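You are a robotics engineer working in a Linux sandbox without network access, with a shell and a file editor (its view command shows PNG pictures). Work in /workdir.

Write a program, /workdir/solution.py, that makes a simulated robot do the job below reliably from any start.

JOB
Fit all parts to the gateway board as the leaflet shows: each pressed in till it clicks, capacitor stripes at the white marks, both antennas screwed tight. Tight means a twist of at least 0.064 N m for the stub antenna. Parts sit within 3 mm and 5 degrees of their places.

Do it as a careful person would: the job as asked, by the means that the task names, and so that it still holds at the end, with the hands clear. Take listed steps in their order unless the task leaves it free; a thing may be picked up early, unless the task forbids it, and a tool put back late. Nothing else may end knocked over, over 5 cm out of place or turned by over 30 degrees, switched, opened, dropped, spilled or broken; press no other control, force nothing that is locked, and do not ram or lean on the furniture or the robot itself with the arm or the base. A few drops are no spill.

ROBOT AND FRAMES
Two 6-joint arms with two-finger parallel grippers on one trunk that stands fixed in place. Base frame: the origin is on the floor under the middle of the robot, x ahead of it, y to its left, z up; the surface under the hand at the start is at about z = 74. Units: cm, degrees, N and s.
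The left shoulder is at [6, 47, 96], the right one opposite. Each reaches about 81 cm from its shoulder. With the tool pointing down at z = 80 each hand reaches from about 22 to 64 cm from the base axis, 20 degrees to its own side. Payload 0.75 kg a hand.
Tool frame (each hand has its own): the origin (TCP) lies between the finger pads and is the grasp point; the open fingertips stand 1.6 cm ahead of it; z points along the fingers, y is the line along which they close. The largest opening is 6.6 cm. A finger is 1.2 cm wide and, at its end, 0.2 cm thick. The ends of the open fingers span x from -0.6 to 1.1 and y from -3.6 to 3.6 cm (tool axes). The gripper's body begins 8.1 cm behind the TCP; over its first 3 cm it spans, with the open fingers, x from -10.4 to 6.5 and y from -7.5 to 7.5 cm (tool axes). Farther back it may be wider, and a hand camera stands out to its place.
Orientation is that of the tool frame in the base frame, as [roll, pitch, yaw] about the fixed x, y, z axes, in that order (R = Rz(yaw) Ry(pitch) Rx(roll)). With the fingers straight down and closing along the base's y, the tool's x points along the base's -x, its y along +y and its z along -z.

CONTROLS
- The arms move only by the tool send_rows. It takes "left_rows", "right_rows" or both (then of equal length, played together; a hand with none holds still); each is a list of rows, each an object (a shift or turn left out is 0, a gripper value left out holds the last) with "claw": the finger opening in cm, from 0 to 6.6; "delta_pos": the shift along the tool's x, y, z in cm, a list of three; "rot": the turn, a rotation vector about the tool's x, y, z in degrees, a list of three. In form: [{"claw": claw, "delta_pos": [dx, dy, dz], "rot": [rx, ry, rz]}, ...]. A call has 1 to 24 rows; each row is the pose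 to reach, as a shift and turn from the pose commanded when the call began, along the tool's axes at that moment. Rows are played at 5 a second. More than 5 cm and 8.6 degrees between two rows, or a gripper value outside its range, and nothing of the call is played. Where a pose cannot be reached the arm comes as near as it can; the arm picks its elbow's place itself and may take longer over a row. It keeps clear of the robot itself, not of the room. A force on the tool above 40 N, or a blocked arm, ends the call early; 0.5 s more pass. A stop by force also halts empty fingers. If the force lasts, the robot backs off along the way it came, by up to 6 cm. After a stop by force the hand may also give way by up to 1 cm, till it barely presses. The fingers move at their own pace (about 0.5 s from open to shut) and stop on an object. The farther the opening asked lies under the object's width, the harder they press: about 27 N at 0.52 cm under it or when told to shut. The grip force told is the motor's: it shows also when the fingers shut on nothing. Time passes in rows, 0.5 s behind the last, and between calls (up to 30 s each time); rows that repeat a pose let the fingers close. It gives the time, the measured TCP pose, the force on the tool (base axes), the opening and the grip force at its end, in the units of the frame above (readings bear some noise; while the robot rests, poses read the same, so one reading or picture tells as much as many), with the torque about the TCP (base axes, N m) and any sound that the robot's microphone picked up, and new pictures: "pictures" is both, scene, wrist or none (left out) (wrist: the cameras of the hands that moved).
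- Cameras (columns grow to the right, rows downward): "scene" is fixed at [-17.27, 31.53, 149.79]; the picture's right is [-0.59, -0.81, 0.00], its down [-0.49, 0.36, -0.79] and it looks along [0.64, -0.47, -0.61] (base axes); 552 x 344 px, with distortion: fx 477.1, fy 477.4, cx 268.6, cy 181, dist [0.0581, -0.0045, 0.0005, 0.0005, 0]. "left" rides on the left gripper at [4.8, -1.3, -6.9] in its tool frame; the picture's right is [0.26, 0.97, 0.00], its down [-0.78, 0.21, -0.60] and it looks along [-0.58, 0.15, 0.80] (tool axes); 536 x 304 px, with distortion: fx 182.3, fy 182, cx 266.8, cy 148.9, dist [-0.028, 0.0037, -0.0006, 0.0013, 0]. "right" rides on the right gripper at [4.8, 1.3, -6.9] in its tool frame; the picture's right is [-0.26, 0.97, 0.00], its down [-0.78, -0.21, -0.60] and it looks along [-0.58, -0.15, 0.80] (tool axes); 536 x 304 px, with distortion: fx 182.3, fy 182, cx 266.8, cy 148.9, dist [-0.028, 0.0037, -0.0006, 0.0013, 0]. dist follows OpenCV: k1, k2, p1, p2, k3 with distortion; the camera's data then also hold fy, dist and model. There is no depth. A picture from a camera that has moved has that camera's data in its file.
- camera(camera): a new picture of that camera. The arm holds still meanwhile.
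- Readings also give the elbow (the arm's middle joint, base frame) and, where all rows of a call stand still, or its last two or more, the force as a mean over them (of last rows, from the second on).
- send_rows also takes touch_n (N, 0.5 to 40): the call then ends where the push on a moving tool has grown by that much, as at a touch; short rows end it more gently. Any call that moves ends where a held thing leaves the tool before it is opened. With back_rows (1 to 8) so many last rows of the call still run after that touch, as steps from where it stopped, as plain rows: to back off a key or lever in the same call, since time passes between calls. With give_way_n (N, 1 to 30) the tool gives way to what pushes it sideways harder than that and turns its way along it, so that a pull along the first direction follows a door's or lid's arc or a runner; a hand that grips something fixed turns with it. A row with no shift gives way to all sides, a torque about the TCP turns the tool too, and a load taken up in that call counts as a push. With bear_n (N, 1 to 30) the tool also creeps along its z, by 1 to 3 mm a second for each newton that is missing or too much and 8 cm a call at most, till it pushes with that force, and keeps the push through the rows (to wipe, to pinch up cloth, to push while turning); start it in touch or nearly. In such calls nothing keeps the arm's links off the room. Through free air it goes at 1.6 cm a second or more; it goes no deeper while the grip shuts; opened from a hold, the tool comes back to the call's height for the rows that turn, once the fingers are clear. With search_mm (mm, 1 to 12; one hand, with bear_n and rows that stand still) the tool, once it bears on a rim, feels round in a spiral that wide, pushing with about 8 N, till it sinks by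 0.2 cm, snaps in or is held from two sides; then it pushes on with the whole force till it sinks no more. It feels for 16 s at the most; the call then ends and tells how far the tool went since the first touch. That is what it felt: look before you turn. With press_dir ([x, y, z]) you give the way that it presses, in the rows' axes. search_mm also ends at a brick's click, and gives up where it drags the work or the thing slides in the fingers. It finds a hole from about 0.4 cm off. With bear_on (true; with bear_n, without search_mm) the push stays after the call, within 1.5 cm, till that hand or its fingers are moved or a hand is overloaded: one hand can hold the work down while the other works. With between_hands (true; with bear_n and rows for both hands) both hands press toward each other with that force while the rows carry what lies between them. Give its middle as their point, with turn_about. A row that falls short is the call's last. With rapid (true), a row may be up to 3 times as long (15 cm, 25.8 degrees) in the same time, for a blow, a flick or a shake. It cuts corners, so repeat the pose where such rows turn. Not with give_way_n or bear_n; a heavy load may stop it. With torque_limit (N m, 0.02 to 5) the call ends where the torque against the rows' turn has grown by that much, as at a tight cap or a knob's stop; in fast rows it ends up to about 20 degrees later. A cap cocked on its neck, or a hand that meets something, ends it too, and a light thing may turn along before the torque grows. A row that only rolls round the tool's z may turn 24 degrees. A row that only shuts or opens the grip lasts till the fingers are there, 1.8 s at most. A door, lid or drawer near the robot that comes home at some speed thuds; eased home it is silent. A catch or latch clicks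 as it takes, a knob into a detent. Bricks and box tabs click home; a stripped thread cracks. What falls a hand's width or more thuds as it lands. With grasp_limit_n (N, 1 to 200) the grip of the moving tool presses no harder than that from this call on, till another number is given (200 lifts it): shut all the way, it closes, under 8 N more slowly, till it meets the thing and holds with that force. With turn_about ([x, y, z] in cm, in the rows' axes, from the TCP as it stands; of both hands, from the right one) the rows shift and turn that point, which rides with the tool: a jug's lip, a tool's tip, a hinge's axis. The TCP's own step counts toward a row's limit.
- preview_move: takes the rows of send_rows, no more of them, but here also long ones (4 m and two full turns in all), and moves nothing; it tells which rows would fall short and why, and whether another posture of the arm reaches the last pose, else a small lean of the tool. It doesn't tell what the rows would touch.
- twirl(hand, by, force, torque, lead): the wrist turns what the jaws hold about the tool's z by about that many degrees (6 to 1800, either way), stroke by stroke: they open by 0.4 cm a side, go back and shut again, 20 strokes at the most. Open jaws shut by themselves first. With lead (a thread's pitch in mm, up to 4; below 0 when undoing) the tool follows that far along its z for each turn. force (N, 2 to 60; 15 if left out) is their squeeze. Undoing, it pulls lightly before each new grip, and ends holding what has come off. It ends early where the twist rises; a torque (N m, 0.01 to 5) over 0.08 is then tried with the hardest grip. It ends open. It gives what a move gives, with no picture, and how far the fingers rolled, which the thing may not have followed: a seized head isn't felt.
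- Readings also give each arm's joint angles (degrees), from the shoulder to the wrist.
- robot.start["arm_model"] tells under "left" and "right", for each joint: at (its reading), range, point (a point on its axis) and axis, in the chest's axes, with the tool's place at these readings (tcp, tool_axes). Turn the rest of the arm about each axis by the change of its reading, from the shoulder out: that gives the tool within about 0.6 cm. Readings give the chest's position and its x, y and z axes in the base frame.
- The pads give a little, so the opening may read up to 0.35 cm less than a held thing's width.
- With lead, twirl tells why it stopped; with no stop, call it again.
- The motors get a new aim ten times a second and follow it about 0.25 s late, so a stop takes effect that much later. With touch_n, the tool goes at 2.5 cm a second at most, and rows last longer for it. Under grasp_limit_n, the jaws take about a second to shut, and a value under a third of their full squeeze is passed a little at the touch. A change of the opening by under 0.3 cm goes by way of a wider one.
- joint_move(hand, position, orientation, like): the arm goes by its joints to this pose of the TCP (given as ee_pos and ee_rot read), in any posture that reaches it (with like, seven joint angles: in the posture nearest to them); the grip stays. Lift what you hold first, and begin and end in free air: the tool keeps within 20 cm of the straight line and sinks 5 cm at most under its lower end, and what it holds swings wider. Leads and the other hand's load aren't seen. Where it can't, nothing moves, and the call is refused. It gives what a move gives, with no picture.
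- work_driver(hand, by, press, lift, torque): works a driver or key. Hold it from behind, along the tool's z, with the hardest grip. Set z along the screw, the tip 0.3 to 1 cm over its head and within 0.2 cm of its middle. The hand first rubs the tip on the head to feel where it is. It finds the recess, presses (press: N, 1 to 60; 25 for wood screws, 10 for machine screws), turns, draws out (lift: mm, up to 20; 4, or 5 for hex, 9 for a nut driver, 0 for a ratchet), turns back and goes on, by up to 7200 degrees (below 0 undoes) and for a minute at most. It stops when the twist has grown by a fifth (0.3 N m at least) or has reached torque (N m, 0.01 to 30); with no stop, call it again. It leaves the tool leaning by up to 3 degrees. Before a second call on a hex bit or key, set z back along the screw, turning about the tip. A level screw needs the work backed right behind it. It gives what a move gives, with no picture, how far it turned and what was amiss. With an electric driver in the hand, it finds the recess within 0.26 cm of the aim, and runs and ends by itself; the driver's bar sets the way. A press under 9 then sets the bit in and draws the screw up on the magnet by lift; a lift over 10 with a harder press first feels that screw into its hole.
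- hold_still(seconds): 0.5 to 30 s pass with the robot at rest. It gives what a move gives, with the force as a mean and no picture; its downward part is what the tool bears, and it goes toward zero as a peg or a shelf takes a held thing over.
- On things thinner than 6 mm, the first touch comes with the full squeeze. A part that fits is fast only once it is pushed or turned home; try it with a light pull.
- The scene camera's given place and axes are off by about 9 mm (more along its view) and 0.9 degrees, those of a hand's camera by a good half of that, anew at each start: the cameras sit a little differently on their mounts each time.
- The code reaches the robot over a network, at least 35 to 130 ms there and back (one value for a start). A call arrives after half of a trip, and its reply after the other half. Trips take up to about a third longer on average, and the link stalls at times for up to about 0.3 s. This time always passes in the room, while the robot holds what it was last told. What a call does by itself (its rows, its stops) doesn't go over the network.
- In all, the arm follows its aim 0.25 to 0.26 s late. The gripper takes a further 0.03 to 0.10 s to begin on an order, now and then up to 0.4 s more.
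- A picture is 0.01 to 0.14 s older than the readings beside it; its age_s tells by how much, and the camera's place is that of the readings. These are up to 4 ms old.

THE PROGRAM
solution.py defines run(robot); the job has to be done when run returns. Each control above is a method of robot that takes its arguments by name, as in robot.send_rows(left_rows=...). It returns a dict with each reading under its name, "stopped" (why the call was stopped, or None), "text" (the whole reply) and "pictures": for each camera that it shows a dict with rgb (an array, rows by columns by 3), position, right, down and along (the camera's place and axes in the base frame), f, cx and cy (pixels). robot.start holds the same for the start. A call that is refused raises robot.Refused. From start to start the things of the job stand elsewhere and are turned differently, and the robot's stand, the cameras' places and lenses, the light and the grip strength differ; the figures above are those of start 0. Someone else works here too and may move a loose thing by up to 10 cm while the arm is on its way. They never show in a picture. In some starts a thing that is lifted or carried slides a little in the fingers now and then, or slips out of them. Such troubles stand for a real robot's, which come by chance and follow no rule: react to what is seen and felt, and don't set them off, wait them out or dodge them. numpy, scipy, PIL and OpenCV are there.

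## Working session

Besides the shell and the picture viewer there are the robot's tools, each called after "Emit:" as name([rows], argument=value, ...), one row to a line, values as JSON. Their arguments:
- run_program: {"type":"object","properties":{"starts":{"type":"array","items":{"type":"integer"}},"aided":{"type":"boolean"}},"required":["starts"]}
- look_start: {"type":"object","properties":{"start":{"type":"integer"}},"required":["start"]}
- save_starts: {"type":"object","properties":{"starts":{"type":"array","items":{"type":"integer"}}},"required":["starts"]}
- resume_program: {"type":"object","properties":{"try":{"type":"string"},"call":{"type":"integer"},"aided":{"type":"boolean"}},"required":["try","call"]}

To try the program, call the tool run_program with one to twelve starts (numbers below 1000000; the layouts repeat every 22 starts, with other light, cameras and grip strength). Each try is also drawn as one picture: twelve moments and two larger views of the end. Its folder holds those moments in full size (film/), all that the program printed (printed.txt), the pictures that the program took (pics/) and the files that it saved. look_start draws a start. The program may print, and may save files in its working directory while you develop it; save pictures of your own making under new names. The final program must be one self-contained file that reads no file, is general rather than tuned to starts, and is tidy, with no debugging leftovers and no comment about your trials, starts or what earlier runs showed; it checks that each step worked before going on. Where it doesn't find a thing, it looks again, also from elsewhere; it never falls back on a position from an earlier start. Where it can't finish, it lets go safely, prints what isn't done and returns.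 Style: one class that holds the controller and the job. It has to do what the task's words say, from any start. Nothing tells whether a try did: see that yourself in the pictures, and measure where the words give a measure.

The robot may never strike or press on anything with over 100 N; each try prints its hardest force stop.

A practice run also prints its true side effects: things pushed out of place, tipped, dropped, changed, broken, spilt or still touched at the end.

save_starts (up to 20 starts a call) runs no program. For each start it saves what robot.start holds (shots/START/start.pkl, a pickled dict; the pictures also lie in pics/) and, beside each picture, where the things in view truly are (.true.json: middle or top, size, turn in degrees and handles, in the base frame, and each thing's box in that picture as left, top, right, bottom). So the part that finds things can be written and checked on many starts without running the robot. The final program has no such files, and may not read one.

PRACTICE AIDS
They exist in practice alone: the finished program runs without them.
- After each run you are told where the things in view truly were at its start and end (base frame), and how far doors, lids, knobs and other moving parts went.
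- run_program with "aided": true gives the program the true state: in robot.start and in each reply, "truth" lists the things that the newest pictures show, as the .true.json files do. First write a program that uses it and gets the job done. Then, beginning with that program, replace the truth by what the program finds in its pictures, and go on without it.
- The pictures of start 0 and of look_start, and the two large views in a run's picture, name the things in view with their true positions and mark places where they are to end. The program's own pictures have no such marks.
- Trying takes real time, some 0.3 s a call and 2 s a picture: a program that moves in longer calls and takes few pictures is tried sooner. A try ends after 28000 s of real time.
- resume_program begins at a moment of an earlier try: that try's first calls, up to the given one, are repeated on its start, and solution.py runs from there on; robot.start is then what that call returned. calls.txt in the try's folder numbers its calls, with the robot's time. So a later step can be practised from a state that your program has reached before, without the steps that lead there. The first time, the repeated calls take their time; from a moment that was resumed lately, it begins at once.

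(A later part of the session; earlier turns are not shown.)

```bash
cd /workdir; grep -l search_mm dev/* runs/*/log.txt 2>/dev/null | head; grep -h search_mm runs/*/log.txt | cut -c1-420 | head -12
```

```text
dev/x2.py
runs/007_start0/log.txt
  #25 t43.2 send1 r [6.72 0.96 2.02] z [ 0.01 -0.01 -1.  ] F [-1. -1. 11.] w 2.6 23.5 {'bear_n': 25, 'search_mm': 4} the right tool went since the first touch: [0.01, -0.05, -0.02]
  #54 t90.2 send1 r [ 0.13 -1.12  1.75] z [-0.01  0.   -1.  ] F [-3. -1. 11.] w 2.55 25.7 {'bear_n': 25, 'search_mm': 4} the right tool went since the first touch: [0.02, 0.02, -0.21]
  #89 t141.7 send1 r [-5.36  3.51  3.37] z [ 0.02  0.03 -1.  ] F [-5.  1. 11.] w 1.27 22.2 {'bear_n': 25, 'search_mm': 4} the right tool went since the first touch: [0.01, 0.04, -0.04]
  #122 t194.0 send1 r [-4.88 -9.12  3.38] z [ 0.05  0.02 -1.  ] F [ 1. -0. 11.] w 2.26 24.6 {'bear_n': 25, 'search_mm': 4} the right tool went since the first touch: [-0.01, 0.01, -0.01]
```

```bash
cd /workdir; cat src/c_see.py
```

```text
# ---------------------------------------------------------------- measuring with the hand cameras

def pixel_slopes(lens, camera, points, normals):
    """How far each point's pixel moves along its normal as the point moves along the outer axes."""
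    local = apply(inverse(camera), points)
    change = project(lens, local[:, None] + 0.01 * np.eye(3)) - project(lens, local)[:, None]
    return 100 * (change * normals[:, None]).sum(-1) @ camera[:3, :3].T


def step_slopes(slopes, points, pivot):
    """The same for a step of the whole body that the points belong to."""
    return np.c_[slopes, np.radians(np.cross(points - pivot, slopes))]


def robust_step(slopes, errors, sigma, prior, offset):
    """The step that best removes the errors while keeping near the prior, and what the errors tell of it."""
    step = np.zeros(slopes.shape[1])
    for softness in (6.0, 3.0, 2.0, 2.0):
        weight = 1 / sigma ** 2 / (1 + ((errors - slopes @ step) / sigma / softness) ** 2) ** 2
        information = (slopes.T * weight) @ slopes
        step = np.linalg.solve(information + prior, slopes.T @ (weight * errors) - prior @ offset)
    return step, information, np.abs(errors - slopes @ step) < 2.5 * sigma


def joined(*finders):
    return lambda camera: [np.concatenate(column) for column in zip(*(find(camera) for find in finders))]


def fit_camera(lens, camera, start, spread, stages):
    """Refines a camera's pose; each stage finds points of known lines in the picture."""
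    prior = np.diag(1 / np.square(spread))
    for find, sigma in stages:
        points, normals, errors, clear = find(camera)
        points, normals, errors = points[clear], normals[clear], errors[clear]
        slopes = -step_slopes(pixel_slopes(lens, camera, points, normals), points, camera[:3, 3])
        step, information, good = robust_step(slopes, errors, sigma, prior, difference(camera, start))
        camera = nudged(camera, step)
    return Record(camera=camera, information=information, found=int(good.sum()), tried=len(clear))


def search_camera(lens, start, spread, shapes, widths, rng):
    """Coarse search for the camera's pose at which each set of lines encloses its marked pixels."""
    total = np.zeros(6)
    for i, width in enumerate(widths):
        images = [cv2.GaussianBlur(inside, (0, 0), 0.6 * width) for _, _, inside in shapes]

        def score(steps):
            back = inverse(nudged(start, total + steps))
            contrasts = []
            for (points, directions, _), image in zip(shapes, images):
                pixels, normals = line_normals(lens, apply(back, points), directions @ back[:, :3, :3].swapaxes(1, 2))
                contrast = sample(image, pixels - width * normals) - sample(image, pixels + width * normals)
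                contrasts.append(contrast * in_picture(image, pixels))
            return np.hstack(contrasts).mean(1) - 0.002 * (((total + steps) / spread) ** 2).sum(1)

        total = total + best_of(score, np.array(spread) / (1 + 1.5 * i), 8, 300, rng)[0]
    return nudged(start, total)


def measure_mount(view, start, rng):
    """The camera's pose on the hand, from the outlines of the open fingers."""
    points, directions = along_lines(FINGER_EDGES, 0.25)
    points = points + view.width / 2 * EY
    points, directions = np.r_[points, points @ MIRROR], np.r_[directions, -directions @ MIRROR]
    light = view.rgb.max(2)
    spread = (0.6, 0.6, 0.6, 0.5, 0.5, 0.5)

    def finder(reach):
        def find(camera):
            back = inverse(camera)
            pixels, normals = line_normals(view.lens, apply(back, points), directions @ back[:3, :3].T)
            errors, rise = find_steps(light, pixels, normals, reach)
            dark = sample(light, pixels + (errors - 2.5)[:, None] * normals) < 125
            return points, normals, errors, (rise > 35) & dark & in_picture(light, pixels, 6)
        return find

    guess = search_camera(view.lens, start, spread, [(points, directions, np.clip((130 - light) / 50, 0, 1))],
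                          (7, 2.5), rng)
    fit = fit_camera(view.lens, guess, start, spread, [(finder(r), r / 10) for r in (8, 5, 3, 2)])
    return fit if fit.found > 0.65 * fit.tried else None


def greenness(rgb):
    """1 where a pixel has the board's green, 0 where it is not green at all."""
    return np.clip(((rgb[..., 1] - np.maximum(rgb[..., 0], rgb[..., 2])) / (rgb[..., 1] + 20) - 0.03) / 0.15, 0, 1)


def pinkness(rgb):
    return np.clip(((np.minimum(rgb[..., 0], 1.15 * rgb[..., 2]) - rgb[..., 1]) / (rgb[..., 0] + 20) + 0.06) / 0.16, 0, 1)


def blueness(rgb):
    return np.clip(((rgb[..., 2] - rgb[..., 0]) / (rgb[..., 2] + 20) - 0.08) / 0.15, 0, 1)


def balance(mat):
    """The gains that give the mat its usual colour."""
    return (np.array([125.0, 165.0, 200.0]) / mat).astype(np.float32)


def find_pattern(view, start, spread, pattern, rng):
    """The level pose near the start at which each group of points falls on its colour."""
    maps = [cv2.GaussianBlur(colour(view.rgb), (0, 0), 1.0) for _, colour, _ in pattern]

    def places(steps):
        return nudged(start, np.insert(steps, [2, 2, 2], 0, axis=-1))

    def score(steps):
        local = inverse(view.camera) @ places(steps)
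        total = -0.003 * ((steps / spread) ** 2).sum(1)
        for image, (points, _, weight) in zip(maps, pattern):
            pixels = project(view.lens, apply(local, points))
            total += weight * np.where(in_picture(image, pixels), sample(image, pixels), 0.3).mean(1)
        return total

    step, value = best_of(score, np.array(spread, float), 12, 500, rng)
    return places(step), value


def find_station(view, rng):
    """Roughly where the green board lies between its two pink trays."""
    sides = np.array([[-1], [1]])
    trays = grid(np.linspace(-7, 10, 6), (sides * np.linspace(18.6, 44.7, 7)).ravel(), TRAY_LEVEL)
    board = grid(np.linspace(-8, 8, 6), np.linspace(-13.5, 13.5, 7), 0)
    pattern = [(trays, pinkness, 0.7), (board, greenness, 0.3)]
    return find_pattern(view, pose([50, -20, TABLE_HEIGHT - TABLE_LEVEL]), (8, 18, 4), pattern, rng)


def find_leaflet(view, station, rng):
    """Where the leaflet's foot cuts the blue mat off."""
    heights = np.array([1.0, 3.0, 5.0])[:, None] * unit(np.array([15.4, 0, 25.2]))
    sheet = np.concatenate([heights + y * EY for y in (-20.2, 20.2)] + [heights[0] + grid([0], range(-18, 19, 4), 0)])
    mat = np.concatenate([heights + y * EY for y in (-22, 22)] + [grid([-0.9], range(-18, 19, 4), 0)])
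    pattern = [(mat, blueness, 1.0), (sheet, blueness, -1.0)]
    return find_pattern(view, station @ pose([20, 0, TABLE_LEVEL]), (3, 9, 4), pattern, rng)


def measure_board(view, start, spread, blockers, rng):
    """The camera's pose in the station's frame, from the board's rim and the frames printed on it."""
    green, pink = greenness(view.rgb), pinkness(view.rgb)
    white = cv2.GaussianBlur(np.log(view.rgb.sum(2) + 60), (0, 0), 0.5)

    def visible(camera, lines, bodies, margin):
        back = inverse(camera)
        local = apply(back, lines[0])
        pixels, normals = line_normals(view.lens, local, lines[1] @ back[:3, :3].T)
        keep = in_picture(green, pixels, 5) & (local[:, 2] > 2)
        keep &= sample(view.finger_distance, pixels) > margin + 1
        points, pixels, normals = lines[0][keep], pixels[keep], normals[keep]
        for side in (-1, 1):
            rays = sight_lines(view.lens, np.r_[pixels + 2 * side * normals, [[0, 0]]])[:-1] @ camera[:3, :3].T
            keep = np.isinf(nearest_entry(bodies, camera[:3, 3], rays))
            points, pixels, normals = points[keep], pixels[keep], normals[keep]
        return points, pixels, normals

    def rim(image, lines, reach):
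        def find(camera):
            points, pixels, normals = visible(camera, lines, blockers, reach / 2)
            errors, rise = find_steps(image, pixels, normals, reach)
            return points, normals, errors, rise > 0.25
        return find

    def frames(reach):
        def find(camera):
            points, pixels, normals = visible(camera, PRINT_POINTS, blockers, 2)
            offsets = np.arange(-reach, reach + 0.01, 0.5)
            middle, left, right = (across(white, pixels, normals, offsets + k) for k in (0, -1.7, 1.7))
            errors, ridge = peak(middle - (left + right) / 2 - 0.3 * np.abs(left - right), offsets)
            return points, normals, errors, ridge > 0.03
        return find

    camera, stages = start, [(frames(2.5), 0.5), (frames(2), 0.3), (frames(1.5), 0.25)]
    if spread[0] > 0.2:
        rims = [(green, RIM_POINTS), (pink, tray_rims(start[:3, 3]))]
        shapes = [(points, -directions, np.where(view.finger_distance > 0, image, 0.5).astype(np.float32))
                  for image, (points, directions) in rims]
        camera = search_camera(view.lens, start, spread, shapes, (10, 3) if spread[0] > 0.5 else (3,), rng)
        stages = [(joined(*(rim(*r, reach) for r in rims)), reach / 6) for reach in (6, 3)] + [
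            (joined(frames(reach), rim(*rims[1], 2.5)), sigma) for reach, sigma in ((3, 0.7), (2, 0.4), (1.5, 0.3))]
    return fit_camera(view.lens, camera, start, spread, stages)


def finger_distance(lens, shape, mount, width):
    """For each pixel, how many pixels it lies from the fingers."""
    v, u = np.mgrid[0:shape[0]:2, 0:shape[1]:2]
    rays = sight_lines(lens, np.stack([u, v], -1) + 0.5) @ mount[:3, :3].T
    free = np.isinf(nearest_entry(fingers_at(np.eye(4), width), mount[:3, 3], rays)).reshape(u.shape)
    distance = cv2.distanceTransform(free.astype(np.uint8), cv2.DIST_L2, 5)
    return cv2.resize(np.maximum(2 * distance - 1, 0), shape[1::-1])


def shows(view, points, margin):
    """Which points lie in the picture, that many pixels from its border and from the fingers."""
    local = apply(inverse(view.camera), points)
    pixels = project(view.lens, local)
    return (local[..., 2] > 1) & in_picture(view.rgb, pixels, margin) & (sample(view.finger_distance, pixels) > margin)


def weight_root(information, floor):
    """The matrix that weighs a measured pose, allowing for a least uncertainty."""
    covariance = np.linalg.inv(information + 1e-6 * np.eye(6)) + np.diag(np.square(floor))
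    return np.linalg.cholesky(np.linalg.inv(covariance)).T
```

```bash
cd /workdir; cat src/d_fit.py
```

```text
# ---------------------------------------------------------------- finding the parts in pictures

def tones(rgb):
    """Warmth, tint and lightness of colours."""
    return np.log(rgb + 25) @ np.array([[70, 0, -70], [41, -82, 41], [33, 33, 33]]).T - (0, 0, 400)


def colour_table():
    """For each colour, in steps of four, how likely each material is."""
    tone = tones(4 * np.mgrid[0:64, 0:64, 0:64].reshape(3, -1).T + 1.5)
    odds = np.zeros((len(tone), len(PLAIN)), np.float32)
    for material, middle, (a, b, c, d, e, f) in COLOURS:
        far = np.square((tone - middle) @ np.linalg.inv([[a, b, d], [0, c, e], [0, 0, f]])).sum(1)
        odds[:, MATERIALS.index(material)] += (1 + far / 8) ** -5.5 / (a * c * f)
    odds[:, :2] *= np.clip(np.exp((tone[:, 2:] - 55) / 15), 0.1, 4)
    return (odds / (odds.sum(1, keepdims=True) + 1e-30)).reshape(64, 64, 64, -1).astype(np.float16)


COLOUR_TABLE = colour_table()
SHARP = 12
CLEAR_STRIPE = 0.35
FAMILIES = (("orange", "red"), ("blue", "navy"), ("green",), ("white",), ("black",))


def materials_in(rgb):
    index = np.clip(rgb / 4, 0, 63).astype(np.uint8)
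    return COLOUR_TABLE[index[..., 0], index[..., 1], index[..., 2]].astype(np.float32)


def covered_by(view, parts, margin):
    """Which pixels these parts cover, widened by a margin in cm."""
    mask = np.zeros(view.rgb.shape[:2], np.uint8)
    for part in parts:
        local = apply(inverse(view.camera) @ part.place, part.kind.hull.vertices)
        if local[:, 2].min() > 1 and (np.abs(local[:, :2]).max(1) < 2 * local[:, 2]).all():
            rim = cv2.convexHull(project(view.lens, local).round().astype(np.int32))
            cv2.fillConvexPoly(mask, rim, 1)
            cv2.polylines(mask, [rim], True, 1, 1 + int(2 * margin * view.lens[0] / local[:, 2].mean()))
    return mask > 0


def blobs_in(view, parts):
    """Areas in the parts' colours that neither the scenery nor the known parts explain."""
    chances = materials_in(view.rgb * view.gains)
    free = (view.finger_distance > 4) & ~covered_by(view, parts, 0.3)
    eye, found = view.camera[:3, 3], []
    for colours in FAMILIES:
        numbers = [PLAIN.index(colour) for colour in colours]
        mask = (chances[..., numbers].sum(2) > 0.6) & free & (view.scenery >> numbers[0] & 1 == 0)
        count, labels, stats, centres = cv2.connectedComponentsWithStats(
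            cv2.morphologyEx(mask.astype(np.uint8), cv2.MORPH_OPEN, np.ones((3, 3))))
        for label in range(1, count):
            line = sight_lines(view.lens, centres[label])[0]
            ray = view.camera[:3, :3] @ unit(line)
            distance = (TABLE_HEIGHT + 1.2 - eye[2]) / min(ray[2], -0.01)
            area = stats[label, 4] * (distance / view.lens[0]) ** 2 / np.linalg.norm(line) ** 3
            if 0 < distance < 48 and slant(ray) < 80 and 0.5 < area < 60:
                mine = cv2.GaussianBlur((labels == label).astype(np.float32), (0, 0), view.lens[0] / distance)
                ray = view.camera[:3, :3] @ unit(sight_lines(view.lens, cv2.minMaxLoc(mine)[3])[0])
                found.append(Record(colours=colours, eye=eye, ray=ray, point=eye + distance * ray, area=area, view=view,
                                    worth=stats[label, 4] / distance))
    return found


def patch_of(view, middle, radius, others=(), screens=()):
    """The piece of a view round a point, with each pixel's evidence for each material; None if it is out of sight."""
    local = apply(inverse(view.camera), middle)
    if local[2] < 2 or np.abs(local[:2]).max() > 2 * local[2]:
        return None
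    half = 1.1 * radius * view.lens[0] * np.linalg.norm(local) / local[2] ** 2 + 4
    u0, v0 = np.maximum(project(view.lens, local) - half, 0).astype(int)
    u1, v1 = np.maximum(project(view.lens, local) + half, 0).astype(int)
    rgb = view.rgb[v0:v1, u0:u1].astype(np.float32) * view.gains
    if min(rgb.shape[:2]) < 10:
        return None
    lens, scale = (*view.lens[:2], view.lens[2] - u0, view.lens[3] - v0, *view.lens[4:]), view.lens[0] / np.linalg.norm(local)
    v, u = np.mgrid[0:rgb.shape[0], 0:rgb.shape[1]]
    rays = sight_lines(lens, np.stack([u, v], -1)).reshape(*u.shape, 3)
    free = (view.finger_distance > 1.5)[v0:v1, u0:u1] & ~covered_by(view, others, 0.05)[v0:v1, u0:u1]
    free &= nearest_entry(screens, view.camera[:3, 3], rays @ view.camera[:3, :3].T) > local[2] - 1
    free[[0, -1]], free[:, [0, -1]] = False, False
    chances, tone = materials_in(rgb), tones(rgb).astype(np.float32)
    doubtful = chances * ((view.scenery[v0:v1, u0:u1, None] >> np.arange(len(PLAIN))) & 1)
    evidence = ((chances - doubtful) @ EVIDENCE + doubtful @ np.where(EVIDENCE > 0, 0, 2 * EVIDENCE).clip(-1)).astype(np.float32)
    around = cv2.medianBlur(np.clip(tone[..., 2] + 40, 0, 255).astype(np.uint8), 2 * int(0.35 * scale) + 3) - 40.0
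    for material, (sign, weight) in SPOTS.items():
        spots = cv2.GaussianBlur(np.maximum(sign * (tone[..., 2] - around), 0), (0, 0), 0.06 * scale)
        evidence[..., MATERIALS.index(material)] += weight * np.clip(spots / 6 - 0.5, -1, 1)
    return Record(view=view, window=np.s_[v0:v1, u0:u1], rgb=rgb, tones=tone, lens=lens, camera=view.camera, free=free,
                  evidence=evidence * free[..., None], blurred={}, rays=rays, scale=scale)


def softened(patch, kind, blur):
    """A patch's evidence for a part's materials, one below the other, blurred; details are widened first."""
    if (blur, kind.name) not in patch.blurred:
        layers = []
        for material in kind.samples.palette:
            layer, width = patch.evidence[..., material], 2 * int(0.7 * blur * patch.scale) + 1
            if MATERIALS[material] != kind.colour:
                layer = cv2.dilate(layer, np.ones((width, width)))
            layers.append(cv2.GaussianBlur(layer, (0, 0), max(blur * patch.scale, 0.5)) * patch.free)
        patch.blurred[blur, kind.name] = np.concatenate(layers)
    return patch.blurred[blur, kind.name]


def rough_scores(kind, places, patches, blur):
    """How well the colours bear out each pose of a part, in square cm; the evidence is blurred by that many cm."""
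    total, samples = 0, kind.samples
    for patch in patches:
        rows = patch.rgb.shape[0]
        local = (inverse(patch.camera) @ places).astype(np.float32)
        pixels = project(patch.lens, apply(local, samples.points))
        pixels[..., 1] = np.clip(pixels[..., 1], 0, rows - 1) + rows * samples.layers
        eyes = inverse(local)[:, :3, 3] - kind.height / 2 * EZ
        facing = np.maximum(unit(eyes) @ samples.normals.T, 0) * samples.seen[(eyes @ DIRECTIONS.T).argmax(1)]
        size = (patch.lens[0] / patch.scale) ** 2 / (eyes ** 2).sum(1)
        total = total + size * (facing * sample(softened(patch, kind, blur), pixels)).sum(1)
    return total


def drawn(kind, place, patch):
    """The material that each pixel of a patch shows if the part lies there; -1 beside the part."""
    eye = inverse(place) @ patch.camera
    rays = patch.rays @ eye[:3, :3].T
    inside = np.isfinite(entry(kind.hull, eye[:3, 3], rays))
    picture = np.full(inside.shape, -1)
    picture[inside] = kind.materials[first_piece(kind.pieces, eye[:3, 3], rays[inside])[0]]
    return picture


def fine_score(kind, place, patches):
    """The evidence for a pose from pixels and edges, and the area of the part in sight (square cm)."""
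    score = most = 0
    for patch in patches:
        picture = drawn(kind, place, patch)
        edges = find_edges(kind, place, patch, 1.5)
        score += 0.06 * (edges.weights * (edges.strength * np.exp(-edges.errors ** 2) - 0.3)).sum()
        score += np.take_along_axis(patch.evidence, picture[..., None], 2).sum() / patch.scale ** 2
        most += ((picture >= 0) & (picture != MATERIALS.index("mirror")) & patch.free).sum() / patch.scale ** 2
    return score, most


def middle_of(kind, place):
    return apply(place, kind.height / 2 * EZ)


def moved(kind, places, steps):
    """Poses of a part nudged about its middle."""
    return nudged(places @ pose(kind.height / 2 * EZ), steps) @ pose(-kind.height / 2 * EZ)


def find_edges(kind, place, patch, reach):
    """Where the part's visible edges lie in a patch: points, their normals in the picture and the offsets found."""
    edges, eye = kind.edges, inverse(place) @ patch.camera
    facing = (unit(eye[:3, 3] - edges.points)[:, None] * edges.normals).sum(-1)
    rim = facing.prod(1) < 0
    crease = (facing.min(1) > 0.25) & (edges.normals.prod(1).sum(1) < 0.5) & (reach < 3)
    keep = np.nonzero(rim | crease)[0]
    keep = keep[first_piece(kind.pieces, eye[:3, 3], edges.points[keep] - eye[:3, 3])[1] > 0.997]
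    local = inverse(eye)
    pixels, normals = line_normals(patch.lens, apply(local, edges.points[keep]), edges.directions[keep] @ local[:3, :3].T)
    beside = pixels + np.array([-1.2, 1.2])[:, None, None] * normals
    rays = sight_lines(patch.lens, np.r_[beside.reshape(-1, 2), [[0, 0]]])[:-1] @ eye[:3, :3].T
    first, second = kind.materials[first_piece(kind.pieces, eye[:3, 3], rays)[0]].reshape(2, -1)
    offsets = np.arange(-reach, reach + 0.01, 0.5)

    def rise(image, gap):
        return across(image, pixels, normals, offsets + gap) - across(image, pixels, normals, offsets - gap)

    change, rows = rise(patch.evidence, 1.25), np.arange(len(keep))
    agreement = change[rows, :, second] - change[rows, :, first]
    sharpness = np.linalg.norm(rise(patch.tones, 0.75), axis=-1) - np.linalg.norm(rise(patch.tones, 2.25), axis=-1) / 3
    response = np.sqrt(np.maximum(sharpness, 0) / SHARP) * (0.6 + 0.4 * np.clip(agreement, -1, 1))
    errors, strength = peak(response + (reach >= 3) * agreement / 2, offsets)
    free = sample(patch.free.astype(np.float32), pixels + np.array([-2.0, 2.0])[:, None, None] * normals).min(0) > 0.99
    clear = free & ((first != second) | crease[keep])
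    return Record(points=apply(place, edges.points[keep][clear]), normals=normals[clear], errors=errors[clear],
                  weights=np.where(first != second, 1, 0.5)[clear], strength=np.minimum(strength, 1)[clear])


def fit_edges(kind, place, patches, prior=None, start=None, reaches=(4, 3, 2, 1.5, 1.5)):
    """Refines a part's pose by its edges, near a start pose of which the prior tells how well it is known."""
    start = place if start is None else start
    prior = np.diag(1 / np.square([0.5] * 3 + [10] * 3)) if prior is None else prior
    lift = pose(kind.height / 2 * EZ)
    for reach in reaches:
        slopes, errors = [], []
        for patch in patches:
            edges = find_edges(kind, place, patch, reach)
            trust = edges.weights * edges.strength * (edges.strength > 0.25)
            along = pixel_slopes(patch.lens, patch.camera, edges.points, edges.normals)
            slopes.append(step_slopes(along, edges.points, middle_of(kind, place)) * trust[:, None])
            errors.append(edges.errors * trust)
        step, information, _ = robust_step(np.concatenate(slopes), np.concatenate(errors), 0.15 + reach / 7, 4 * prior,
                                           difference(place @ lift, start @ lift))
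        place = moved(kind, place, step)
    return place, information / 4


# Per round of the search: blur, shift and turn of the trials, trials for each pose, poses kept.
SEARCH_ROUNDS = ((0.3, 0.45, 5, 3, 40), (0.3, 0.22, 8, 8, 20), (0.3, 0.13, 6, 12, 10), (0.12, 0.1, 4, 20, 6),
                 (0.06, 0.06, 2.5, 25, 3))


def distinct(kind, places):
    """The poses that differ clearly from all before them."""
    turned = (places[:, None, :3, :3] @ kind.symmetry).reshape(len(places), -1, 9)
    alike = (turned @ places[:, :3, :3].reshape(-1, 9).T).max(1) > 1 + 2 * np.cos(np.radians(14))
    middles = apply(places, [kind.height / 2 * EZ])[:, 0]
    alike &= np.linalg.norm(middles[:, None] - middles, axis=-1) < 0.6
    return places[~np.tril(alike, -1).any(1)]


def sunk(kind, places, ground):
    """How deep each pose puts a part into the table or into one of the ground's bodies."""
    corners = apply(places, kind.hull.vertices[::1 + len(kind.hull.vertices) // 24])
    depth = TABLE_HEIGHT - corners[..., 2]
    for body in ground:
        depth = np.maximum(depth, -(corners @ body.normals.T + body.heights).max(-1))
    return np.maximum(depth.max(-1) - 0.12, 0)


def search_part(kind, blob, site, patches, rng):
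    """The poses on a blob's line of sight that the colours bear out best: flat on the floor, and leaning."""
    def on_ray(heights):
        return blob.eye + np.multiply.outer((site.floor + heights - blob.eye[2]) / blob.ray[2], blob.ray)

    spins = pose(rotation=about(EZ, np.arange(0, 360 / len(kind.symmetry[:2]), 15)))[:, None]
    middles = on_ray(apply(kind.rests, [kind.bulk[0].vertices.mean(0)])[:, 0, 2])
    flat = (pose(middles * [1, 1, 0] + site.floor * EZ) @ spins @ kind.rests).reshape(-1, 4, 4)
    leaning = pose(on_ray(rng.uniform(0.3, 2.2, 250)), Rotation.random(250, random_state=rng).as_matrix())
    found = []
    for places, freedom in ((flat, [1, 1, 0, 0, 0, 1]), (leaning @ pose(-kind.height / 2 * EZ), 1)):
        if found and not site.may_lean:
            return found[0], []
        if found:
            tipped = rng.normal(0, [0.2] * 3 + [15] * 3, (16, len(found[0]), 6))
            places = np.r_[places, moved(kind, found[0], tipped).reshape(-1, 4, 4)]
        for blur, shift, swing, tries, kept in SEARCH_ROUNDS:
            steps = rng.standard_t(3, (max(tries, 200 // len(places)), len(places), 6)) * np.repeat([shift, swing], 3) * freedom
            trials = np.r_[[places], moved(kind, places, steps)]
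            scores = (rough_scores(kind, trials.reshape(-1, 4, 4), patches, blur).reshape(trials.shape[:2])
                      - 4 * sunk(kind, trials, site.ground))
            best = np.argsort(-scores.max(0))[:3 * kept]
            places = distinct(kind, trials[scores.argmax(0)[best], best])[:kept]
        found.append(places)
    return found


def greyness(place, patches, spots, normals):
    """For each row of spots on a capacitor, how far even the bluest lacks the sleeve's blue (0 to 1), and how well it is seen."""
    total, weight = 0, 1e-6
    for patch in patches:
        local = inverse(patch.camera) @ place
        pixels = project(patch.lens, apply(local, spots))
        free, rgb = sample(patch.free.astype(np.float32), pixels) > 0.99, sample(patch.rgb, pixels)
        blue = np.where(free, (rgb[..., 2] - rgb[..., 0]) / (rgb[..., 2] + 8), 0).max(1)
        facing = (unit(inverse(local)[:3, 3] - spots.mean(1)) * normals).sum(1)
        trust = np.clip(2.5 * (facing - 0.15), 0, 1) * (free.mean(1) > 0.6)
        total, weight = total + trust * np.clip((0.42 - blue) / 0.22, 0, 1), weight + trust
    return np.array([total, weight])


def capacitor_aligned(place, patches):
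    """A capacitor's pose, turned so that its bare top and its stripe lie where it is not blue, and how clearly the stripe shows."""
    angles = np.arange(0, 360, 3)
    outward = about(EZ, angles) @ -EX
    radii = outward[:, None] * np.linspace(0, 1, 6)[:, None]
    ends = [place, place @ pose(4.17 * EZ, about(EX, 180))]
    bare = [greyness(end, patches, 0.4 * radii + 3.57 * EZ, EZ).mean(1) @ (1, -0.3) for end in ends]
    place = ends[int(bare[1] > bare[0] + 0.05)]
    grey, seen = (greyness(place, patches, 0.78 * outward[:, None] + 0.28 * radii + 3.57 * EZ, EZ) + [[0.03], [0.1]]
                  + 0.7 * greyness(place, patches, 1.07 * outward[:, None] + np.outer(np.linspace(1, 3.2, 6), EZ), outward))
    apart = np.abs(wrapped(angles[:, None] - angles))
    scores = np.where(apart < 24, 1 / 15, np.where(apart < 42, -0.5 / 12, 0)) @ (grey / seen)
    pins = np.zeros(len(angles))
    for patch in patches:
        local = inverse(patch.camera) @ place
        if unit(inverse(local)[:3, 3])[2] < 0.35:
            pixels = project(patch.lens, apply(local, 0.5 * outward[:, None] + np.outer([0.05, 0.15, 0.25, 0.35], EZ)))
            pins += sample(cv2.GaussianBlur(patch.evidence[..., MATERIALS.index("pin")], (0, 0), 0.8), pixels).mean(1)
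    best = np.argmax(scores + 0.06 * (pins + np.roll(pins, len(angles) // 2)))
    return place @ pose(rotation=about(EZ, angles[best])), scores[best]


def twins_of(kind, place):
    """Kinds and poses that look much like this one."""
    turns = [np.eye(3), *about(np.eye(3), [180] * 3)]
    if kind.name in ("relay", "3-way plug") or "card" in kind.name:
        axis = EY if kind.name == "relay" else EX
        turns += [quarter @ t for quarter in about(axis, [90]) for t in turns]
    lift = pose((kind.height / 2 if "plug" in kind.name else kind.bulk[0].vertices[:, 2].mean()) * EZ)
    alike = [other for other in MODELS if other is kind or "card" in other.name and "card" in kind.name]
    return [(other, place @ lift @ pose(rotation=t) @ inverse(lift)) for other in alike for t in turns]


def scenery_of(view, station, leaflet):
    """For each pixel, a bit for each material that the fixed things there can look like."""
    v, u = np.mgrid[0:view.rgb.shape[0]:4, 0:view.rgb.shape[1]:4]
    rays = sight_lines(view.lens, np.stack([u, v], -1) + 1.5) @ view.camera[:3, :3].T
    eye = view.camera[:3, 3]
    depth = (TABLE_HEIGHT - eye[2]) / np.minimum(rays[:, 2], -1e-3)
    away = (np.abs(apply(inverse(station), eye + rays * depth[:, None])[:, :2] - (9.5, 0)) > (37, 64)).any(1)
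    away |= nearest_entry([(PLINTH, np.eye(4)), (LEAFLET, leaflet), (LEAFLET_MARGIN, leaflet)], eye, rays) < depth
    trays = np.isfinite(nearest_entry([(tray, station) for tray in TRAYS], eye, rays))
    in_sight = trays & (view.finger_distance[::4, ::4] > 5).ravel()
    white = materials_in(view.rgb[::4, ::4] * view.gains)[..., PLAIN.index("white")].ravel()
    washed_out = white[in_sight].sum() > 0.2 * in_sight.sum()
    bits = np.zeros(view.rgb.shape[:2], np.uint16)
    for where, materials in ((away, PLAIN[2:]), (trays & washed_out, ("white",)),
                             (np.isfinite(nearest_entry([(b, station) for b in CARRIER], eye, rays)), ("black", "white", "gold")),
                             (np.isfinite(nearest_entry([(BOARD, station)], eye, rays)), ("green",))):
        wide = cv2.resize(cv2.dilate(where.reshape(u.shape).astype(np.uint8), np.ones((3, 3))), bits.shape[::-1])
        bits |= wide * np.uint16(sum(1 << MATERIALS.index(m) for m in materials))
    return bits


def laid(kind, place, floor):
    """The nearest pose in which a part rests flat on the floor."""
    ups = kind.rests[:, 2, :3] @ place[:3, :3].T
    up = ups[ups[:, 2].argmax()]
    if kind.name == "capacitor" and abs(place[2, 2]) < 0.7:
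        up = unit(EZ - place[2, 2] * place[:3, 2])
    elif kind.name == "capacitor" and place[2, 2] > 0:
        up = place[:3, 2]
    place = moved(kind, place, np.r_[0, 0, 0, unit(np.cross(up, EZ)) * slant(-up)])
    return shifted(place, (floor - apply(place, kind.hull.vertices)[:, 2].min()) * EZ)


def free_to_roll(prior, place):
    """The prior for a pose, eased for turns about the part's own axis."""
    off_axis = np.eye(6) - np.outer(np.r_[0, 0, 0, place[:3, 2]], np.r_[0, 0, 0, place[:3, 2]])
    return off_axis @ prior @ off_axis + (np.eye(6) - off_axis) / 60


def resting_prior(kind, place):
    """How well the pose of a part that rests flat is known beforehand."""
    prior = np.diag(1 / np.square([0.5, 0.5, 0.07, 0.5, 0.5, 10]))
    return free_to_roll(prior, place) if kind.name == "capacitor" else prior


def polish(kind, place, patches, floor=None):
    """The best of a pose and its look-alikes once their edges are fitted; flat on the floor if one is given."""
    def refined(other, spot, reaches):
        return fit_edges(other, spot, patches, None if floor is None else resting_prior(other, spot), reaches=reaches)[0]

    twins = twins_of(kind, refined(kind, place, (4, 3, 2)))
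    if kind.name == "capacitor":
        twins = [(kind, capacitor_aligned(spot, patches)[0]) for _, spot in twins[:2]]
    if floor is not None:
        twins = [(other, laid(other, spot, floor)) for other, spot in twins]
    twins.sort(key=lambda twin: -rough_scores(twin[0], twin[1][None], patches, 0)[0])
    end_for_end = [twin for twin in twins[3:] if twin[1][:3, 2] @ twins[0][1][:3, 2] < -0.7]
    fits = []
    for other, spot in twins[:3] + end_for_end[:1]:
        spot = refined(other, spot, (3, 2, 1.5))
        score, most = fine_score(other, spot, patches)
        fits.append(Record(kind=other, place=spot, score=score, most=most, flat=floor is not None))
    return max(fits, key=lambda fit: fit.score)


def recognise(kinds, blob, site, patches, rng):
    """The kind of part and the pose that best explain a blob; site tells what it may rest on."""
    starts = ([], [])
    for kind in kinds:
        for group, places in zip(starts, search_part(kind, blob, site, patches, rng)):
            group += [(rough_scores(kind, place[None], patches, 0)[0], kind, place) for place in places]
    fits = [polish(kind, place, patches, floor) for group, floor, count in zip(starts, (site.floor, None), (2, 1))
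            for _, kind, place in sorted(group, key=lambda start: -start[0])[:count + (len(kinds) > 1)]]
    return max(fits, key=lambda fit: fit.score - fit.most * (0.15 + 0.04 * (not fit.flat) + sunk(fit.kind, fit.place, site.ground)))
```

```bash
cd /workdir; cat src/n_calibrate.py
```

```text
    # ------------------------------------------------------------ pictures and calibration

    def view_of(self, hand):
        """The hand camera's picture in the last reply."""
        arm, picture = self.arms[hand], self.reply["pictures"][hand]
        view = Record(hand=hand, rgb=picture["rgb"].astype(np.float32), lens=lens_of(picture), q=arm.q.copy(),
                      width=arm.width)
        self.place_view(view)
        return view

    def place_view(self, view):
        """Gives a view its camera pose and finger mask by the present calibration."""
        arm = self.arms[view.hand]
        view.tool = self.tool_at(view.hand, view.q)
        view.camera = view.tool @ arm.mount
        key = (round(view.width, 1), len(arm.mount_fits))
        if key not in arm.masks:
            arm.masks[key] = finger_distance(view.lens, view.rgb.shape, arm.mount, key[0])
        view.finger_distance = arm.masks[key]
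        view.gains = (MAT_COLOUR / np.median(arm.mat_colours or [MAT_COLOUR], 0)).astype(np.float32)
        view.scenery = scenery_of(view, self.station, self.leaflet)
        bench = view.rgb[::4, ::4][(view.scenery[::4, ::4] == 0) & (view.finger_distance[::4, ::4] > 5)]
        mat = bench[(bench[:, 2] > 1.15 * bench[:, 0]) & (bench[:, 1] > 1.05 * bench[:, 0])]
        if len(mat) > 500:
            arm.mat_colours.append(np.median(mat, 0) / np.median(mat[:, 1]))

    def viewpoint(self, hands, target, distances, dislike, ignore=None):
        """The hand and joint readings that best show a point; dislike rates sight lines and joint readings."""
        options = []
        for hand in hands:
            arm = self.arms[hand]
            for rank, distance in enumerate(distances):
                tools = pose(target - ATTITUDES @ (arm.mount[:3, 3] + distance * SIGHT[hand]), ATTITUDES)
                q, room = self.posture(hand, tools)
                tools, q, room = tools[room > 0], q[room > 0], room[room > 0]
                cost = (dislike(tools[:, :3, :3] @ SIGHT[hand], q) + 8 * rank + 0.04 * np.abs(q - arm.q).sum(1)
                        + np.maximum(8 - room, 0))
                options += zip(cost, [hand] * len(q), q, tools)
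        options.sort(key=lambda option: option[0])
        obstacles = self.obstacles()
        screens = [(o.body, o.place) for o in self.obstacles(ignore) if np.linalg.norm(
            np.clip(target, o.low, o.high) - target) < 8]
        for _, hand, q, tool in options[:250]:
            eye = (tool @ self.arms[hand].mount)[:3, 3]
            if (clearance(tool[None], *self.hand_points(hand, OPEN), obstacles, 1.2)[0] >= 1.2
                    and nearest_entry(screens, eye, (target - eye)[None])[0] > 0.97):
                return hand, q
        raise Trouble("no hand can look there")

    def look_from(self, hand, q):
        self.use(hand)
        view = self.travel(hand, q, look=self.arms[hand].claw == OPEN)
        return view or self.rest(hand, OPEN, look=True)

    def scene_view(self):
        picture = self.robot.camera(camera="scene")["pictures"]["scene"]
        axes = np.c_[picture["right"], picture["down"], picture["along"]]
        return Record(rgb=picture["rgb"].astype(np.float32), lens=lens_of(picture),
                      camera=pose(picture["position"], axes))

    def locate_station(self):
        """Finds the board, its trays and the leaflet roughly, with the arms out of the way."""
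        for hand in HANDS:
            self.swing(hand, PARKED)
        view = self.scene_view()
        self.station, value = max((find_station(view, self.rng) for _ in range(2)), key=lambda found: found[1])
        if value < 0.55:
            raise Trouble("the board is not in sight")
        mat = apply(inverse(view.camera) @ self.station, grid((-12, 13), range(-44, 45, 4), TABLE_LEVEL))
        view.rgb *= balance(np.median(sample(view.rgb, project(view.lens, mat)), 0))
        self.leaflet = max((find_leaflet(view, self.station, self.rng) for _ in range(2)), key=lambda f: f[1])[0]

    def calibrate_arm(self, hand, targets):
        """Looks at the station in many postures of the wrist, and fits the arm's model to what it sees."""
        arm = self.arms[hand]
        tried = [np.full(6, 999.0)]

        def dislike(sights, q):
            apart = np.linalg.norm((q[:, None] - tried) * [1, 1, 1, 1, 1, 0.4], axis=2).min(1)
            return np.maximum(slant(sights) - (40 if arm.board_fits else 20), 0) - 0.5 * np.minimum(apart, 80)

        for target in targets:
            known = len(arm.board_fits)
            distances = (17, 21, 25, 30, 36) if known > 1 else (26, 31, 36)
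            _, q = self.viewpoint([hand], apply(self.station, target), distances, dislike)
            tried.append(q)
            view = self.look_from(hand, q)
            if len(arm.mount_fits) < 2:
                self.learn_mount(view)
            spread = (2, 2, 1, 3, 3, 4) if known == 0 else (1, 1, 0.7, 2, 2, 2.5) if known < 3 else (0.3,) * 3 + (0.7,) * 3
            self.learn_board(view, spread)
        if len(arm.board_fits) < 3 or not arm.mount_fits:
            raise Trouble("the %s arm could not be calibrated" % hand)

    def sweep(self, spots, distance):
        """Takes pictures from this distance until all these spots of the bench have been seen."""
        views = []
        spots = spots[np.argsort(spots[:, 1] + 0.3 * spots[:, 0])]
        while len(spots):
            near = np.linalg.norm((spots - spots[0]) * [1, 0.6, 1], axis=1) < 0.55 * distance
            spin = self.rng.uniform(0, 6, 2)

            def dislike(sights, q):
                return 0.6 * np.abs(slant(sights) - 20) + sights[:, :2] @ spin

            try:
                view = self.look_from(*self.viewpoint(HANDS, spots[near].mean(0), distance + np.array([0, 4, 8]), dislike))
            except (Trouble, self.robot.Refused):
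                spots = spots[~near]
                continue
            views.append(view)
            rays = spots - view.camera[:3, 3]
            covered = shows(view, spots, 14) & (slant(unit(rays)) < 52) & (np.linalg.norm(rays, axis=1) < 1.5 * distance)
            spots = spots[~covered] if covered[near].any() else spots[~near]
        return views

    def bench_spots(self):
        """A grid over the part of the bench where loose things can lie."""
        local = grid(np.arange(-30, 25, 3), np.arange(-57, 58, 3), TABLE_LEVEL + 1)
        spots = apply(self.station, local[(np.abs(local[:, :2]) > (8, 13)).any(1)])
        behind = apply(inverse(self.leaflet), spots)
        return spots[(spots[:, 0] > 21) & ((behind[:, 0] < -1) | (np.abs(behind[:, 1]) > 23))]

    def learn_mount(self, view):
        """Uses the fingers' outlines in a picture for the calibration."""
        arm = self.arms[view.hand]
        fit = measure_mount(view, MOUNT[view.hand], self.rng)
        if fit:
            arm.mount_fits.append(Record(camera=fit.camera, weight=weight_root(fit.information, (0.1,) * 3 + (0.2,) * 3)))
            self.calibrate()
        return fit

    def learn_board(self, view, spread):
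        """Uses the board's print in a picture for the calibration; tells whether it was recognised."""
        self.place_view(view)
        back = inverse(self.station)
        fit = measure_board(view, back @ view.camera, spread, self.board_blockers(view), self.rng)
        if fit.found < 50 or fit.found < 0.6 * fit.tried:
            return False
        self.arms[view.hand].board_fits.append(
            Record(q=view.q, camera=fit.camera, weight=weight_root(fit.information, (0.03,) * 3 + (0.08,) * 3)))
        self.calibrate()
        self.place_view(view)
        return True

    def board_blockers(self, view):
        back = inverse(self.station)
        near = [(part.kind.hull, back @ self.place_of(part)) for part in self.parts]
        return [(body, np.eye(4)) for body in FIXTURES] + [b for b in near if (np.abs(b[1][:2, 3]) < (14, 20)).all()]

    def calibrate(self):
        """Fits the station's place and each arm's joint offsets, base and camera mount to all measurements."""
        def unpack(x):
            station = nudged(self.station, np.insert(x[..., :3], [2, 2, 2], 0, axis=-1))
            return station, {hand: (p[..., :6], base_pose(hand, p[..., 6:12]), nudged(MOUNT[hand], p[..., 12:]))
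                             for hand, p in zip(HANDS, (x[..., 3:21], x[..., 21:]))}

        def errors(x):
            station, arms = unpack(x)
            parts = [x[:, :3] / 30, x[:, 3:] / np.tile(CALIBRATION_SPREAD, 2)]
            for hand, (offsets, base, mount) in arms.items():
                parts += [difference(mount, fit.camera) @ fit.weight.T for fit in self.arms[hand].mount_fits]
                parts += [difference(inverse(station) @ base @ forward(hand, fit.q + offsets) @ mount, fit.camera)
                          @ fit.weight.T for fit in self.arms[hand].board_fits]
            return np.hstack(parts)

        x, self.misfit = least_errors(errors, np.r_[np.zeros(3), self.calibration], 5)
        station, arms = unpack(x)
        self.leaflet = station @ inverse(self.station) @ self.leaflet
        self.station, self.calibration = station, x[3:]
        for hand, arm in self.arms.items():
            arm.offsets, arm.base, arm.mount = arms[hand]
```

```bash
cd /workdir; cat dev/fake.py dev/ed.py; grep -c "lost its part" runs/*/log.txt | grep -v ":0"; grep -h TROUBLE runs/018*/log.txt runs/021*/log.txt | sed 's/stopped:.*/stopped/' | sort | uniq -c | sort -rn | head -14
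```

```text
from lib import *
class Up(pickle.Unpickler):
    def persistent_load(s,n): return [k for k in MODELS if k.name==n][0]
def state(run,n):
    s=GatewayAssembler.__new__(GatewayAssembler); vars(s).update(Up(open(f'/workdir/runs/{run}/st/{n}.pkl','rb')).load())
    for a in s.arms.values(): a.in_step=True
    if not hasattr(s,'setbacks'): s.setbacks=[]
    return s
def views(run,lo=0,hi=1e9):
    import io
    for f in sorted(glob.glob(f'/workdir/runs/{run}/views*.pkl')):
        for d in pickle.load(open(f,'rb')):
            if d and lo<=d['n']<=hi:
                v=Record(**d); v.rgb=cv2.imdecode(np.frombuffer(v.rgb,np.uint8),1).astype(np.float32); v.parts=Up(io.BytesIO(v.parts)).load(); yield v
def full(v):
    v.finger_distance=finger_distance(v.lens,v.rgb.shape,v.mount,round(v.width,1)); v.scenery=scenery_of(v,v.station,v.leaflet); return v
def sub(p,a,b,n=1):
    p='/workdir/'+(p if '/' in p else 'src/'+p+'.py'); s=open(p).read(); assert a in s,(p,a[:80]); open(p,'w').write(s.replace(a,b) if n==0 else s.replace(a,b,n))
def method(p,name,new):
    import re
    p='/workdir/src/'+p+'.py'; s=open(p).read(); m=re.search(r'^( *)def '+name+r'\(',s,re.M); ind=m.group(1)
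    e=re.search(r'\n\n+(?= {0,%d}\S)'%len(ind),s[m.start():]); end=m.start()+e.start() if e else len(s.rstrip('\n'))
    open(p,'w').write(s[:m.start()]+new.strip('\n')+s[end:] if new.strip() else s[:m.start()]+s[end:].lstrip('\n'))
runs/021_start12/log.txt:1
runs/021_start2/log.txt:1
     28 TROUBLE the 5-way plug is not gripped as it should be
     27 TROUBLE it found no way there; nothing moved
     18 TROUBLE the relay does not go into K1
     16 TROUBLE no hand can look there
      7 TROUBLE no way to grasp the capacitor
      6 TROUBLE the capacitor does not go into C1
      6 TROUBLE no way to grasp the blue fuse
      6 TROUBLE no way to grasp the 4-way plug
      5 TROUBLE the right arm was stopped
      5 TROUBLE the capacitor is not gripped as it should be
      5 TROUBLE the 4-way plug does not go into J2
      3 TROUBLE the 5-way plug has been moved
      3 TROUBLE the 5-way plug does not go into J3
      3 TROUBLE the 4-way plug is not gripped as it should be
```

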